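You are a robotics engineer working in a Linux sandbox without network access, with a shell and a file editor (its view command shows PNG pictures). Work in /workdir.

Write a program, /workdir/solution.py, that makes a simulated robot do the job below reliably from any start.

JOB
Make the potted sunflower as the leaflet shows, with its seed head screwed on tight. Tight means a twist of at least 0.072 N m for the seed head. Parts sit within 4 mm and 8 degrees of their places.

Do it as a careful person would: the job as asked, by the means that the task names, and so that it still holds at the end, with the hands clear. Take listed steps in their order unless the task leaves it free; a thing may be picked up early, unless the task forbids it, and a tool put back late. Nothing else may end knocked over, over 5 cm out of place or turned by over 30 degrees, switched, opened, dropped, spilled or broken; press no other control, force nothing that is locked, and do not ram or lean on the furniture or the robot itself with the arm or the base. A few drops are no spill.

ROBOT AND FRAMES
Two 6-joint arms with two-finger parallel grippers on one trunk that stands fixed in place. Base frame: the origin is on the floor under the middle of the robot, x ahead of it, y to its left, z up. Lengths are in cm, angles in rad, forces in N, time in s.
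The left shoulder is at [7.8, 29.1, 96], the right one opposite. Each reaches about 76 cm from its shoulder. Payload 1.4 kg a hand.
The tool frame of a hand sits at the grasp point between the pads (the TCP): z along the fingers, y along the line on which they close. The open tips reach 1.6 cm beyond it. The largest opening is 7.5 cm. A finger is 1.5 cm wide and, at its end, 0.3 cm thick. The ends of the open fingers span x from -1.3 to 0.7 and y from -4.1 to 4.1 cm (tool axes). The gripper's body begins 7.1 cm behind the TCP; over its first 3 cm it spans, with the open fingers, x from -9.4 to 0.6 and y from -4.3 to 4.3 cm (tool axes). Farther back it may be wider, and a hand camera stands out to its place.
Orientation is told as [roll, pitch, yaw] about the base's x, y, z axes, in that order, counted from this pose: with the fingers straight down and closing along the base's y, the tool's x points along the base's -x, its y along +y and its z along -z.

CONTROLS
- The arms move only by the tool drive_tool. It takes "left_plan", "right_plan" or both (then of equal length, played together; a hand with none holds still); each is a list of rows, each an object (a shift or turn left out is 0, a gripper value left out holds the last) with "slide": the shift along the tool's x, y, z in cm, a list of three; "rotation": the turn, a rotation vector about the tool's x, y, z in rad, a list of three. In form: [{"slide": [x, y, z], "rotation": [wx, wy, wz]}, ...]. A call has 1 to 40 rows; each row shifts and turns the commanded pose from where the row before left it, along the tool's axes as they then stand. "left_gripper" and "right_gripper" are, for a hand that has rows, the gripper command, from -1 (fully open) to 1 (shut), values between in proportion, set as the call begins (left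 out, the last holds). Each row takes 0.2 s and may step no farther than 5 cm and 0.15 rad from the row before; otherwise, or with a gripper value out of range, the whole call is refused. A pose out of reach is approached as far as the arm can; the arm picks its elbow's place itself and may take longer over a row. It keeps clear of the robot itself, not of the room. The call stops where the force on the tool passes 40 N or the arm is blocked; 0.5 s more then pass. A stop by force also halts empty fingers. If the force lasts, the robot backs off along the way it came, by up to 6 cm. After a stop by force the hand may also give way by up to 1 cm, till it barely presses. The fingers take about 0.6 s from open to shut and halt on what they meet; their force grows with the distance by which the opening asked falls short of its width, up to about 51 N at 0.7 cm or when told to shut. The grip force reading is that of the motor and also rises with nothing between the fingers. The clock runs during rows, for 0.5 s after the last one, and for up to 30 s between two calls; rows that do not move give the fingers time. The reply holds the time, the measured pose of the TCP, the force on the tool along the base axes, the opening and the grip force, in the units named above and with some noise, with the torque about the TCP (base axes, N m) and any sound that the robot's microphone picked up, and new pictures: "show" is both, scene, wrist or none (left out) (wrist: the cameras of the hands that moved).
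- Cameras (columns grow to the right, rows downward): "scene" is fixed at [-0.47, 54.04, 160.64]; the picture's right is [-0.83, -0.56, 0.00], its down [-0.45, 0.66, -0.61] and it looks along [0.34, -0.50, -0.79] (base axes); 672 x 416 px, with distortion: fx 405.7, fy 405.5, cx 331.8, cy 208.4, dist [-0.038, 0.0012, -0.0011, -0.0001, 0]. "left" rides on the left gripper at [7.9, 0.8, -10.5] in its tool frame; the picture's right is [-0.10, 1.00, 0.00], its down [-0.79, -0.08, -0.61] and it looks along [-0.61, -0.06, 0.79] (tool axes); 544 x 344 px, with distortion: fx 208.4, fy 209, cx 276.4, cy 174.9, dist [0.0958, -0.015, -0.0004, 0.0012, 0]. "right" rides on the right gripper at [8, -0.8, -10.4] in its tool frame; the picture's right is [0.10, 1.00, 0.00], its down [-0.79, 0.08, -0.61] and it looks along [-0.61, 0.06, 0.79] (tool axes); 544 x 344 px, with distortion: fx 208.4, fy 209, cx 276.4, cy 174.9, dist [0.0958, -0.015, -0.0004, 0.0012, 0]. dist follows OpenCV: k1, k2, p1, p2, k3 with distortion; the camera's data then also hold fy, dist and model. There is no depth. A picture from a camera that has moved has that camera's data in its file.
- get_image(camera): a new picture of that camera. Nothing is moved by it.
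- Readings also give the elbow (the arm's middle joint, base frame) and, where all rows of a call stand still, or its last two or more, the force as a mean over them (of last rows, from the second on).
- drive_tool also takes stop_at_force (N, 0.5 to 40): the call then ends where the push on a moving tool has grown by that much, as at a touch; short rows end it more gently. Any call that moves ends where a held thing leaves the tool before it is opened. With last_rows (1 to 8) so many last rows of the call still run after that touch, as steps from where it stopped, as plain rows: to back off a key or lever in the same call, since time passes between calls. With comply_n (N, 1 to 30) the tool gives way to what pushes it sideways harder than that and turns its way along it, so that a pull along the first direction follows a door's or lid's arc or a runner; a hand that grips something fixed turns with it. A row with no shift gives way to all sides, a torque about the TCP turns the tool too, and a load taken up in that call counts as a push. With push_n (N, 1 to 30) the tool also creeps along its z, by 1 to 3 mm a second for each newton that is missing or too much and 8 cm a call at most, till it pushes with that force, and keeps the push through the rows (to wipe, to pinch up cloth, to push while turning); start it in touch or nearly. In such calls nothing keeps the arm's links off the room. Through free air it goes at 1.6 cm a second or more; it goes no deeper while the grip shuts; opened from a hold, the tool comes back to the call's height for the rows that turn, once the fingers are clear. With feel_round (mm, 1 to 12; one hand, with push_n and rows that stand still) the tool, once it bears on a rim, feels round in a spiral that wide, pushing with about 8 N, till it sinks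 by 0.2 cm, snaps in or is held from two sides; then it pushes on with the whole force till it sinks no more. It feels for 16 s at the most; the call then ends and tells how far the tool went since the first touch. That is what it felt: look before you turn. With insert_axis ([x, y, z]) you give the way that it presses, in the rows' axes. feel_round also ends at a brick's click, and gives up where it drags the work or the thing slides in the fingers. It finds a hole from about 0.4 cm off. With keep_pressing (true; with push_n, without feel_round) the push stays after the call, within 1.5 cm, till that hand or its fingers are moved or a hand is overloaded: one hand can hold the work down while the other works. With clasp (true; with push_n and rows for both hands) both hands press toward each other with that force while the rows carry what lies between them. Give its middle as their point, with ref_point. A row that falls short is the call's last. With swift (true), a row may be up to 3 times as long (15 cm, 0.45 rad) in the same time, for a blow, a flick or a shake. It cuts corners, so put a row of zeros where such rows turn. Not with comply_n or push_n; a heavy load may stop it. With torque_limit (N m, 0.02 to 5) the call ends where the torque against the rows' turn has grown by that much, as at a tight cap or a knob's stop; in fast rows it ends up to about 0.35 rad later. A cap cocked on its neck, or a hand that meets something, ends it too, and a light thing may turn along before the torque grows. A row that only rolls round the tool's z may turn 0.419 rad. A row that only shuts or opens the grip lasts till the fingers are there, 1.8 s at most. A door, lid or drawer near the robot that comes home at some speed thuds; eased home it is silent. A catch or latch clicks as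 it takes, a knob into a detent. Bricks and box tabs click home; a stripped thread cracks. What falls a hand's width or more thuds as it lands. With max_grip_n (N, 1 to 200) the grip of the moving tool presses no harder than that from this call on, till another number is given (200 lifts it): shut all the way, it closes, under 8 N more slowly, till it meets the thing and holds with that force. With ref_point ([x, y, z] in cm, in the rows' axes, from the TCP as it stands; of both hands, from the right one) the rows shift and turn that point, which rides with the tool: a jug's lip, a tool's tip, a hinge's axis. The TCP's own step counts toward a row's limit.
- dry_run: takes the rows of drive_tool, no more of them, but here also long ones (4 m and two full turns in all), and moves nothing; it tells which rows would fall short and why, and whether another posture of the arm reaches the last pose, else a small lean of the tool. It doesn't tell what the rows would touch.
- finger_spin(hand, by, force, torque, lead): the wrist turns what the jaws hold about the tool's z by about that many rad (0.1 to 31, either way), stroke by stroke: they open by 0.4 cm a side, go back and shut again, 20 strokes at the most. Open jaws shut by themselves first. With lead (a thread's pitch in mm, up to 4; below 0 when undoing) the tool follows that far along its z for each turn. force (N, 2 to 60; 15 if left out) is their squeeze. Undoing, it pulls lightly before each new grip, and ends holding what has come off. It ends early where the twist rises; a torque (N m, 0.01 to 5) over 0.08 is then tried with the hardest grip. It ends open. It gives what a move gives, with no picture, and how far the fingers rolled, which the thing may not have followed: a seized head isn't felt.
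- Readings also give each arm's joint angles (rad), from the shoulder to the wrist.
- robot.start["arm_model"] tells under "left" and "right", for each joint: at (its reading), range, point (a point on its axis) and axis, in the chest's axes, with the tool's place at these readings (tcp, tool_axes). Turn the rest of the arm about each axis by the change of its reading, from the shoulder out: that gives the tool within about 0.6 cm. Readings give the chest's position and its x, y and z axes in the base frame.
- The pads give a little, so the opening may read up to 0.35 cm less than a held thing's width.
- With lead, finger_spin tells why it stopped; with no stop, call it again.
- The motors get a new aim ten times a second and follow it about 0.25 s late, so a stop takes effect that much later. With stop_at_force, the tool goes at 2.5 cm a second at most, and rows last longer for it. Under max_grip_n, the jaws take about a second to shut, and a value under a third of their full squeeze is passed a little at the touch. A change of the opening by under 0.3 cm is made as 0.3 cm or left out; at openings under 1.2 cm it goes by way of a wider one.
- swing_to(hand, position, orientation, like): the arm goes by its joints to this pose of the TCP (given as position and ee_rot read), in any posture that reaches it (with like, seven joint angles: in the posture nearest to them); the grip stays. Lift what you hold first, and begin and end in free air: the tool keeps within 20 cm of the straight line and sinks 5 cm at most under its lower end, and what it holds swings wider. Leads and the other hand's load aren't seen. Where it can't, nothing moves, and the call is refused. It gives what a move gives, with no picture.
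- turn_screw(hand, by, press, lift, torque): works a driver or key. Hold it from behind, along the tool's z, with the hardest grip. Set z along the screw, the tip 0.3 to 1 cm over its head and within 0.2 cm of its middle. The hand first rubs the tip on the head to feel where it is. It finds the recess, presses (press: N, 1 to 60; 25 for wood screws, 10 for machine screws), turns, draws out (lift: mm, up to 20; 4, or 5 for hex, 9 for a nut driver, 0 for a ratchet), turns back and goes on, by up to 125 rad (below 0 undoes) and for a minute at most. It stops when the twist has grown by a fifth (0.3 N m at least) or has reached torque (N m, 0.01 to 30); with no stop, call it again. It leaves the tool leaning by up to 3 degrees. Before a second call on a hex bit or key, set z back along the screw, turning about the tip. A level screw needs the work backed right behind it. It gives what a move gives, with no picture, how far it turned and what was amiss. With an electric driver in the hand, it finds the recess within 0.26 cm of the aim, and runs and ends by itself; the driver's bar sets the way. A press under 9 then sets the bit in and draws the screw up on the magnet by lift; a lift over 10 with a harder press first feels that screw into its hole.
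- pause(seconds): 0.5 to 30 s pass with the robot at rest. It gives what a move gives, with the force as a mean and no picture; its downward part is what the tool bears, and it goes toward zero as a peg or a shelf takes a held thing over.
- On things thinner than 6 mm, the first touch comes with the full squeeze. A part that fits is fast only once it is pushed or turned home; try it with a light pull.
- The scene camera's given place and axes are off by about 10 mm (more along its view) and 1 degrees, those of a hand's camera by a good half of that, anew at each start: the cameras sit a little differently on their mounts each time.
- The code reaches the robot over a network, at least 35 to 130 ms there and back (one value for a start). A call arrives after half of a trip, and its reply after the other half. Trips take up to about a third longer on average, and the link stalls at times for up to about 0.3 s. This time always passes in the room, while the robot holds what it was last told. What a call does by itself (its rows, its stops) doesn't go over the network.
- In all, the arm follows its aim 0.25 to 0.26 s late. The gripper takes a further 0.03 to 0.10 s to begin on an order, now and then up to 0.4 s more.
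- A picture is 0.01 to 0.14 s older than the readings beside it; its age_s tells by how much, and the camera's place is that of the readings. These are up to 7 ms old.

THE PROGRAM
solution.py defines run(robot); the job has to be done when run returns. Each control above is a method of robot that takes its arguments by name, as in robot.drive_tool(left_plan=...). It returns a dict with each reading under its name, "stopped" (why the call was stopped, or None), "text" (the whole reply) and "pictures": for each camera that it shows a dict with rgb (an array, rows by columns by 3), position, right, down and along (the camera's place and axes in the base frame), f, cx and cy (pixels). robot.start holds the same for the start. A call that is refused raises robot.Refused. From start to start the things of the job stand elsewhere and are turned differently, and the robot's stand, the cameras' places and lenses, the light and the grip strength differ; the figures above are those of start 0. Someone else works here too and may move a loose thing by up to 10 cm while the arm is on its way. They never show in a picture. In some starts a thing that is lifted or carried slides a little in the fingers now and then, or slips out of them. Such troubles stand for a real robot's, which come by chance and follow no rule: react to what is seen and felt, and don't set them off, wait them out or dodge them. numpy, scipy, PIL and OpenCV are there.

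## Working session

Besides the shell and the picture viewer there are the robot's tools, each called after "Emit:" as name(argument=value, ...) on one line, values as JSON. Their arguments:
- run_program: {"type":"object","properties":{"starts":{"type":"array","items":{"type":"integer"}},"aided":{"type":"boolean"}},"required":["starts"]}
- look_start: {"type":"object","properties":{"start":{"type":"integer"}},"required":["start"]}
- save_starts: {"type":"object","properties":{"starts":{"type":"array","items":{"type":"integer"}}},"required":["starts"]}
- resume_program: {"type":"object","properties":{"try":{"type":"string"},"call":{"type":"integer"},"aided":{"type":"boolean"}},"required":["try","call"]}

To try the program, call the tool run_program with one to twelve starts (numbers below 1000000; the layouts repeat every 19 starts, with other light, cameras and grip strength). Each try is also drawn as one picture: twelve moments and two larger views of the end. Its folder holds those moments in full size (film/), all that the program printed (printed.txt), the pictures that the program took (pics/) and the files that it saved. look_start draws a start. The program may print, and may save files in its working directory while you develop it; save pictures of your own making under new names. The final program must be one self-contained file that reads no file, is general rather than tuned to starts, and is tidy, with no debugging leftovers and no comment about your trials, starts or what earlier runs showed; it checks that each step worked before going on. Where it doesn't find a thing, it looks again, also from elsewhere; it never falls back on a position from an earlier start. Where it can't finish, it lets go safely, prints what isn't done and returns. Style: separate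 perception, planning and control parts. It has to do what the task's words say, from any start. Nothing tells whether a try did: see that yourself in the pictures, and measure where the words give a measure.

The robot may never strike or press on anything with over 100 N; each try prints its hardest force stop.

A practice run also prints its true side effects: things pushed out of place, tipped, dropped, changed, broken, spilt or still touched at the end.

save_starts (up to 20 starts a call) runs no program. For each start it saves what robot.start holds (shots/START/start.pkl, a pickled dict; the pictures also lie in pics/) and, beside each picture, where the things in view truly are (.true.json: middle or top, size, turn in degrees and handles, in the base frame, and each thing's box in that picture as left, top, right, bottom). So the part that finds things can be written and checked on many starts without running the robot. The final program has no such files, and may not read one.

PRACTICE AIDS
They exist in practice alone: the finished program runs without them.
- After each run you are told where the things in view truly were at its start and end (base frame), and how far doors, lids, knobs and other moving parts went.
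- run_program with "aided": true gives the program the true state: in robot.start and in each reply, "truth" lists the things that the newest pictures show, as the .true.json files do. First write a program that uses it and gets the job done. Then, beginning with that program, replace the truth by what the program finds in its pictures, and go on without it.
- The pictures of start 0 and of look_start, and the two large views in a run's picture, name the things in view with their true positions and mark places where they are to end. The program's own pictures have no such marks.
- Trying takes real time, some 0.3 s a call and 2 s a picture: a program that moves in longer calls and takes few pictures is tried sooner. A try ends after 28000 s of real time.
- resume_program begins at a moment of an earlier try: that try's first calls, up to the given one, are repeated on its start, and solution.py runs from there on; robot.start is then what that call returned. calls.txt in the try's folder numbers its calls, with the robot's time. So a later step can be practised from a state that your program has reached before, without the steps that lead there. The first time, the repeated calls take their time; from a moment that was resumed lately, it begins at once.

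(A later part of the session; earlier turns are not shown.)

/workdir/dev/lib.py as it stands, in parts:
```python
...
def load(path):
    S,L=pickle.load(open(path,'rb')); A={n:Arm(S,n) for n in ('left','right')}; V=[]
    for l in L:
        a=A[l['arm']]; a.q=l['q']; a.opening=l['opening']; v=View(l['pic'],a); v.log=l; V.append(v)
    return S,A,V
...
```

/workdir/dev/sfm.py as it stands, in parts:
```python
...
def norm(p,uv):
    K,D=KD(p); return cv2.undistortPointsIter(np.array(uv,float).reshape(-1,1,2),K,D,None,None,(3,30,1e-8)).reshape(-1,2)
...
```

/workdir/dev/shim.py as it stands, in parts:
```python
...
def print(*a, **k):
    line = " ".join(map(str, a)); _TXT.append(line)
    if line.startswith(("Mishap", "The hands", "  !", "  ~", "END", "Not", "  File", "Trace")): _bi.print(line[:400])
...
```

View /workdir/dev/ends_052.png

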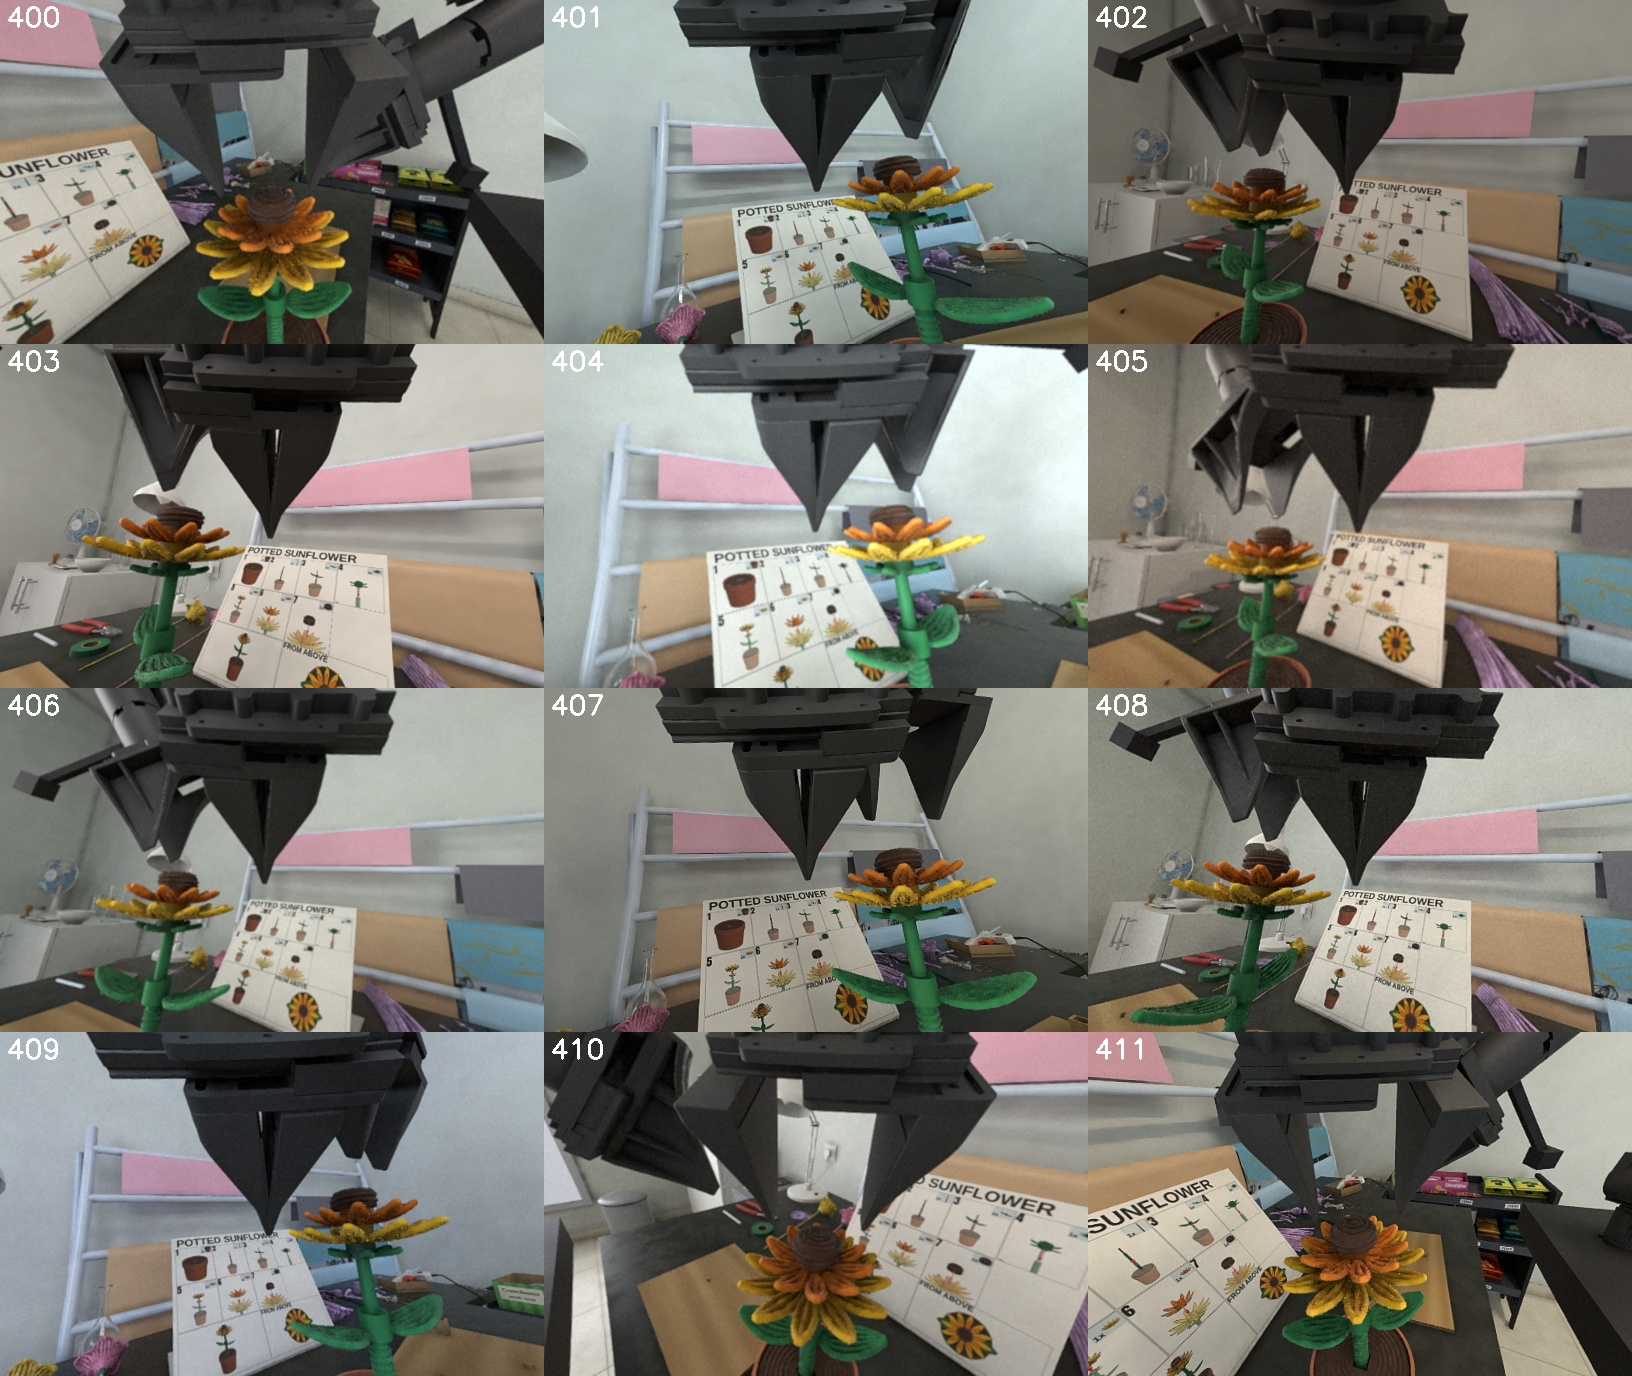

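```bash
cd /workdir/runs; python3 - <<'E'
import glob,cv2,numpy as np,json,os
rows=[]
for s in (400,404,408):
    d=f'052_start{s}/pics'
    fs=sorted(glob.glob(d+'/*.png'),key=lambda f:int(os.path.basename(f).split('_')[0]))
    fs=[f for f in fs if 'scene' not in f]
    pos=[np.array(json.load(open(f[:-3]+'json'))['position']) for f in fs]
    ref=[p for p in pos[:16]]
    hits=[i for i in range(20,len(fs)) if min(np.linalg.norm(pos[i]-r) for r in ref[8:10])<1.5]
    print(s,[os.path.basename(fs[i]) for i in hits])
    i=hits[0]
    t=[]
    for f in fs[i-4:i+2]:
        im=cv2.rotate(cv2.imread(f),cv2.ROTATE_180)
        cv2.putText(im,f"{s} {os.path.basename(f)}",(6,26),0,0.8,(255,255,255),2); t.append(im)
    rows+= [np.hstack(t[:3]),np.hstack(t[3:])]
cv2.imwrite('/workdir/dev/mishaps_052.png',np.vstack(rows))
E
```

```text
400 []Traceback (most recent call last):
  File "<stdin>", line 11, in <module>
IndexError: list index out of range
```

View /workdir/dev/mishaps_052.png

```text
The path /workdir/dev/mishaps_052.png does not exist. Please provide a valid path.
```

```bash
cd /workdir/runs; python3 - <<'E'
import glob,numpy as np,json,os
for s in (400,404,408):
    d=f'052_start{s}/pics'
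    fs=sorted(glob.glob(d+'/*.png'),key=lambda f:int(os.path.basename(f).split('_')[0]))
    fs=[f for f in fs if 'scene' not in f]
    pos=[np.array(json.load(open(f[:-3]+'json'))['position']) for f in fs]
    print(s,len(fs))
    print([ (os.path.basename(f)[:-4],p.round(0).tolist()) for f,p in zip(fs[:18],pos[:18])])
    ref=pos[6:16]
    print([os.path.basename(fs[i]) for i in range(17,len(fs)) if min(np.linalg.norm(pos[i]-r) for r in ref)<3])
E
head -c 600 052_start400/pics/530_right.json
```

```text
400 178
[('000_left', [23.0, 25.0, 111.0]), ('000_right', [21.0, -43.0, 111.0]), ('002_left', [26.0, 36.0, 104.0]), ('003_right', [27.0, -37.0, 104.0]), ('006_left', [25.0, 28.0, 104.0]), ('007_right', [25.0, -28.0, 104.0]), ('010_left', [25.0, 28.0, 104.0]), ('011_right', [25.0, -28.0, 103.0]), ('014_left', [22.0, 31.0, 110.0]), ('015_right', [22.0, -31.0, 111.0]), ('017_left', [21.0, 20.0, 109.0]), ('018_right', [20.0, -20.0, 109.0]), ('021_left', [23.0, 13.0, 105.0]), ('022_right', [23.0, -13.0, 105.0]), ('024_left', [23.0, 42.0, 106.0]), ('025_right', [23.0, -42.0, 106.0]), ('030_left', [47.0, 21.0, 81.0]), ('031_right', [47.0, -5.0, 82.0])]
['047_left.png', '050_right.png', '052_left.png', '055_right.png']
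404 194
[('000_left', [22.0, 15.0, 111.0]), ('000_right', [18.0, -10.0, 111.0]), ('002_left', [27.0, 36.0, 104.0]), ('003_right', [26.0, -36.0, 104.0]), ('006_left', [25.0, 28.0, 104.0]), ('007_right', [25.0, -28.0, 104.0]), ('011_left', [25.0, 28.0, 103.0]), ('012_right', [25.0, -28.0, 104.0]), ('015_left', [22.0, 31.0, 111.0]), ('016_right', [22.0, -31.0, 110.0]), ('018_left', [20.0, 20.0, 110.0]), ('019_right', [21.0, -20.0, 110.0]), ('022_left', [23.0, 13.0, 105.0]), ('023_right', [23.0, -13.0, 105.0]), ('025_left', [23.0, 42.0, 106.0]), ('026_right', [23.0, -42.0, 106.0]), ('031_left', [34.0, 9.0, 81.0]), ('032_right', [34.0, -17.0, 79.0])]
['212_left.png', '214_right.png', '216_left.png', '218_right.png']
408 181
[('000_left', [24.0, 24.0, 111.0]), ('000_right', [21.0, -43.0, 111.0]), ('002_left', [26.0, 36.0, 104.0]), ('003_right', [26.0, -36.0, 104.0]), ('006_left', [25.0, 28.0, 104.0]), ('007_right', [25.0, -28.0, 104.0]), ('010_left', [25.0, 28.0, 103.0]), ('011_right', [25.0, -28.0, 104.0]), ('014_left', [22.0, 31.0, 111.0]), ('015_right', [22.0, -31.0, 110.0]), ('017_left', [20.0, 20.0, 109.0]), ('018_right', [21.0, -20.0, 110.0]), ('021_left', [23.0, 13.0, 105.0]), ('022_right', [22.0, -13.0, 105.0]), ('024_left', [23.0, 42.0, 106.0]), ('025_right', [23.0, -42.0, 106.0]), ('030_left', [40.0, 18.0, 80.0]), ('031_right', [40.0, -8.0, 81.0])]
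['123_left.png', '126_right.png', '128_left.png', '130_right.png']
{"position": [28.55, -12.59, 98.22], "right": [-0.4198, 0.9062, -0.051], "down": [-0.1301, -0.0045, 0.9915], "along": [0.8983, 0.4228, 0.1197], "f": 208.4, "cx": 276.4, "cy": 174.9, "fy": 209.0, "dist": [0.0958, -0.015, -0.0004, 0.0012, 0], "model": "radial", "age_s": 0.021}
```

```bash
cd /workdir/runs; python3 - <<'E'
import glob,cv2,numpy as np,json,os
rows=[]
for s,n in ((400,47),(404,212),(408,123)):
    d=f'052_start{s}/pics'
    fs=sorted(glob.glob(d+'/*.png'),key=lambda f:int(os.path.basename(f).split('_')[0]))
    fs=[f for f in fs if 'scene' not in f]
    i=[int(os.path.basename(f).split('_')[0]) for f in fs].index(n)
    pick={400:[fs[i-4],fs[i-3],fs[i-2],fs[i-1],fs[i],fs[i+4]],404:[fs[i-4],fs[i-3],fs[i-2],fs[i-1],fs[i+4],fs[i+5]],408:[fs[9],fs[15],fs[i-2],fs[i-1],fs[i+1],fs[i+3]]}[s]
    t=[]
    for f in pick:
        im=cv2.rotate(cv2.imread(f),cv2.ROTATE_180)
        cv2.putText(im,f"{s} {os.path.basename(f)}",(6,26),0,0.8,(255,255,255),2); t.append(im)
    rows+= [np.hstack(t[:3]),np.hstack(t[3:])]
cv2.imwrite('/workdir/dev/mishaps_052.png',np.vstack(rows))
E
```

```text
(no output)
```

View /workdir/dev/mishaps_052.png

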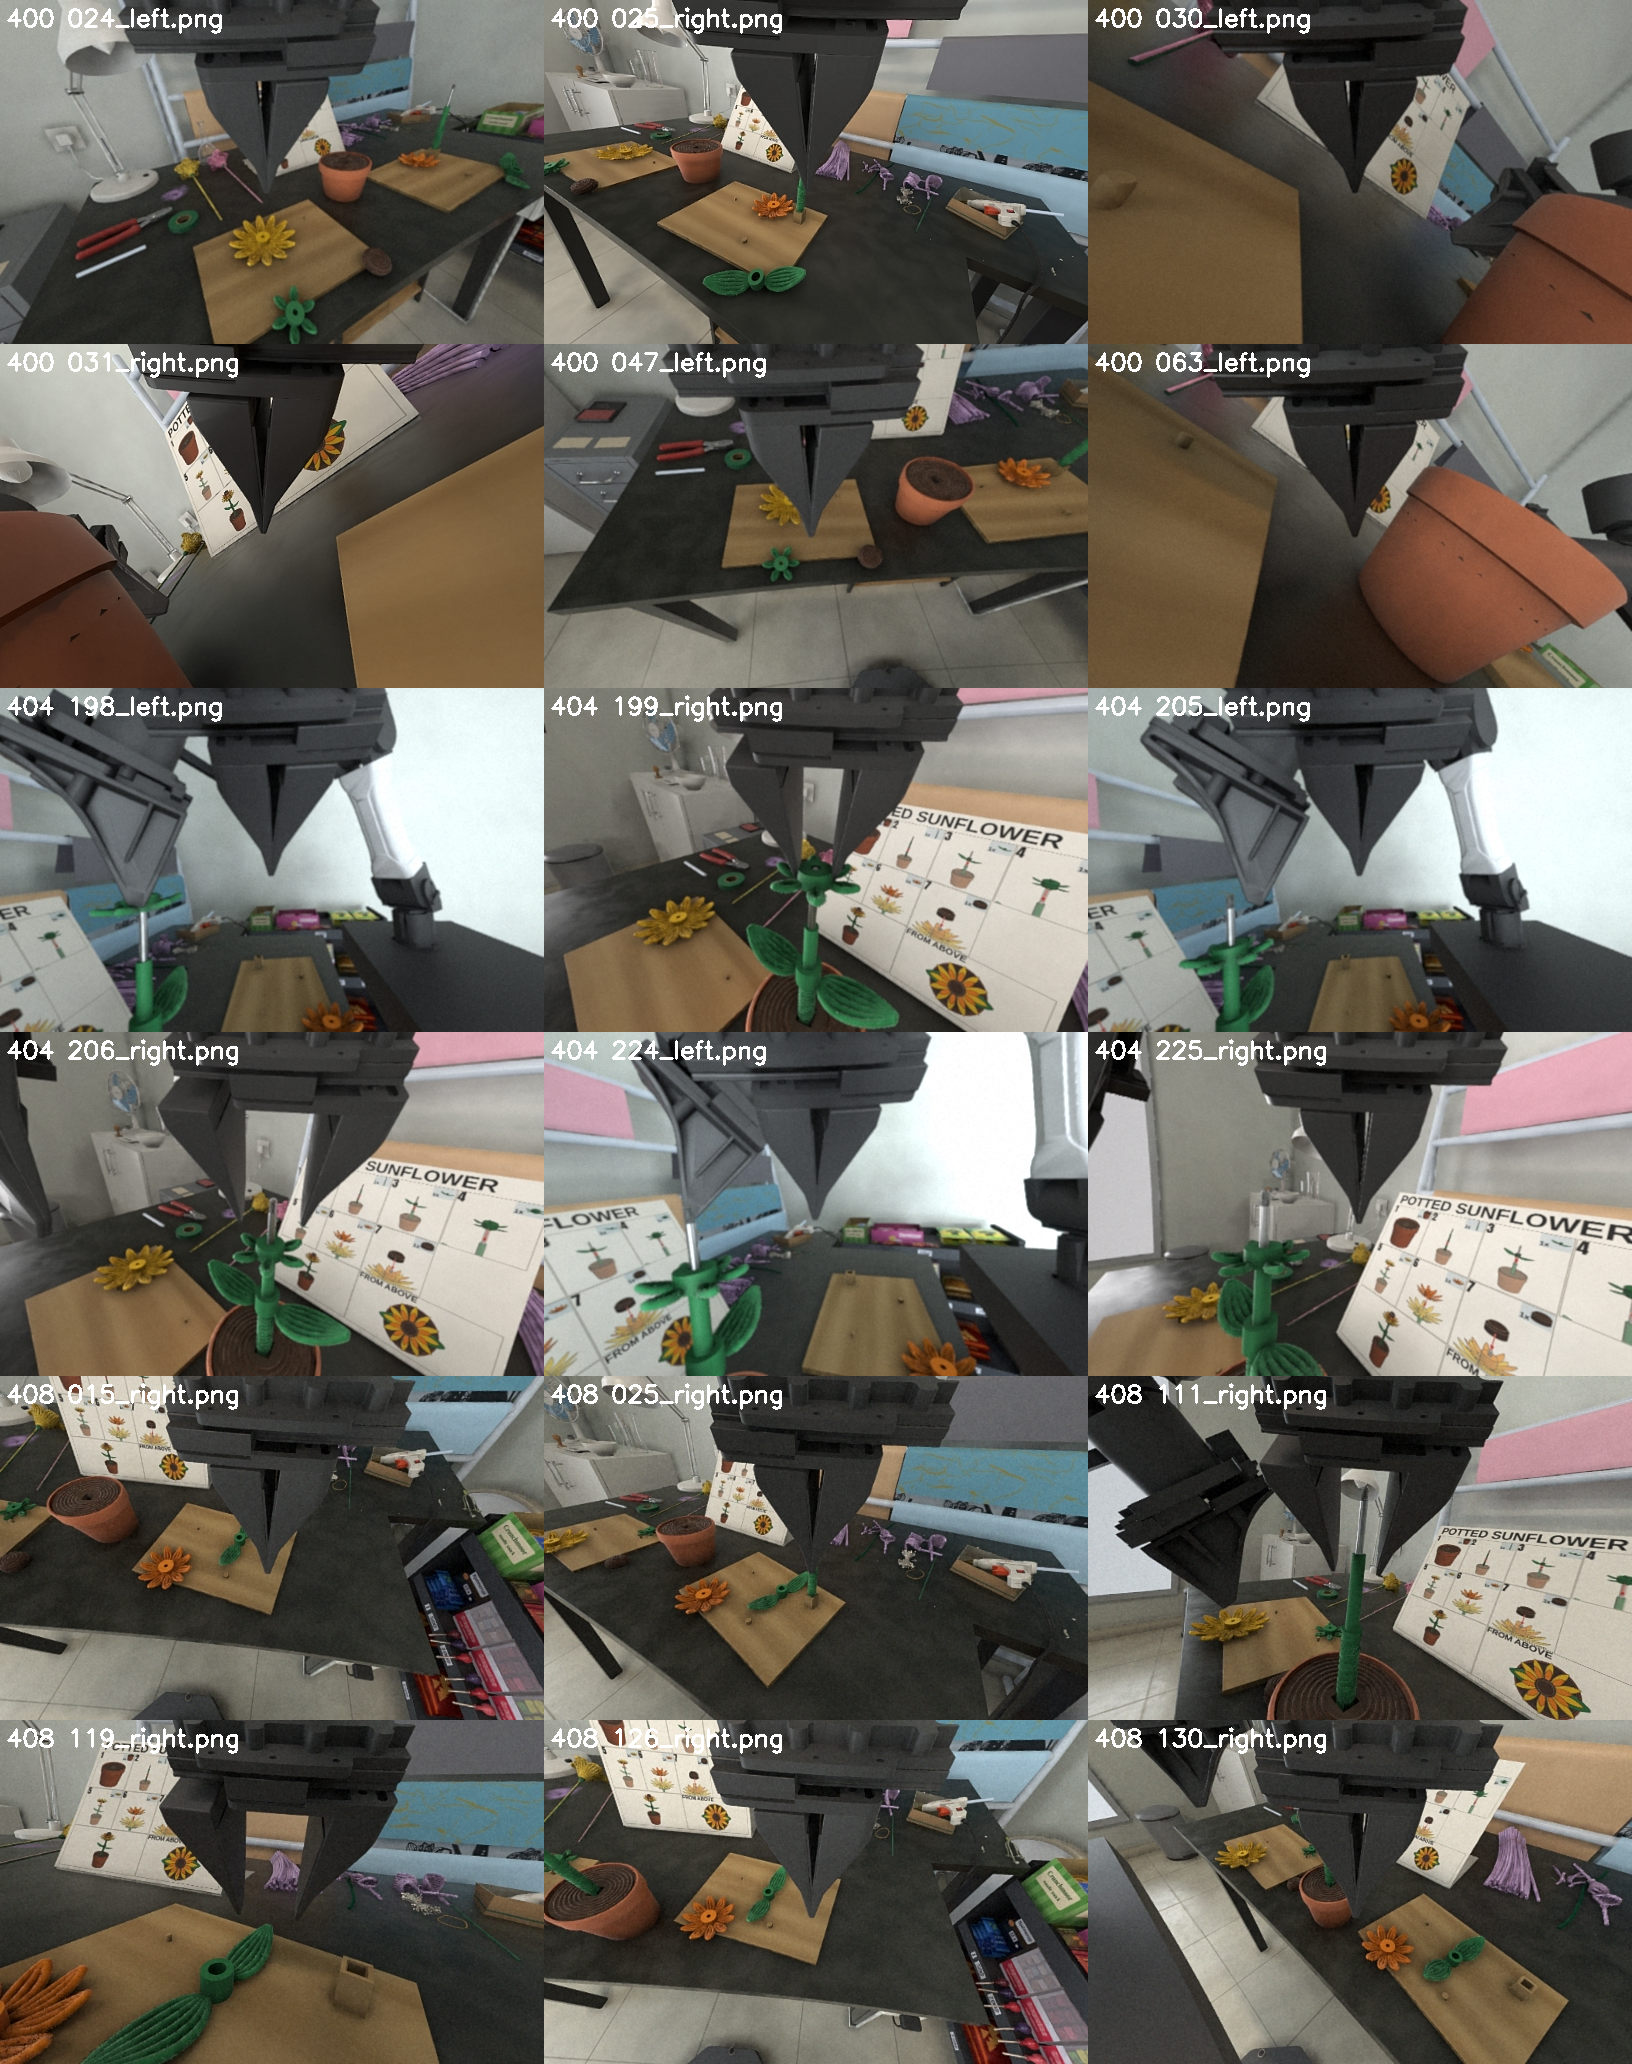

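```bash
cd /workdir; md5sum solution.py runs/052_start400/solution.py; grep -h -v "^The sunflower" runs/052_start4*/printed.txt
```

```text
d97052a01c82b9a97f748cde8114f5ac  solution.py
d97052a01c82b9a97f748cde8114f5ac  runs/052_start400/solution.py
Mishap: the plant, or what is held, is not where it should be.
Mishap: the calyx is not seen on its seat.
Mishap: the leaf pair is not where it was.
```

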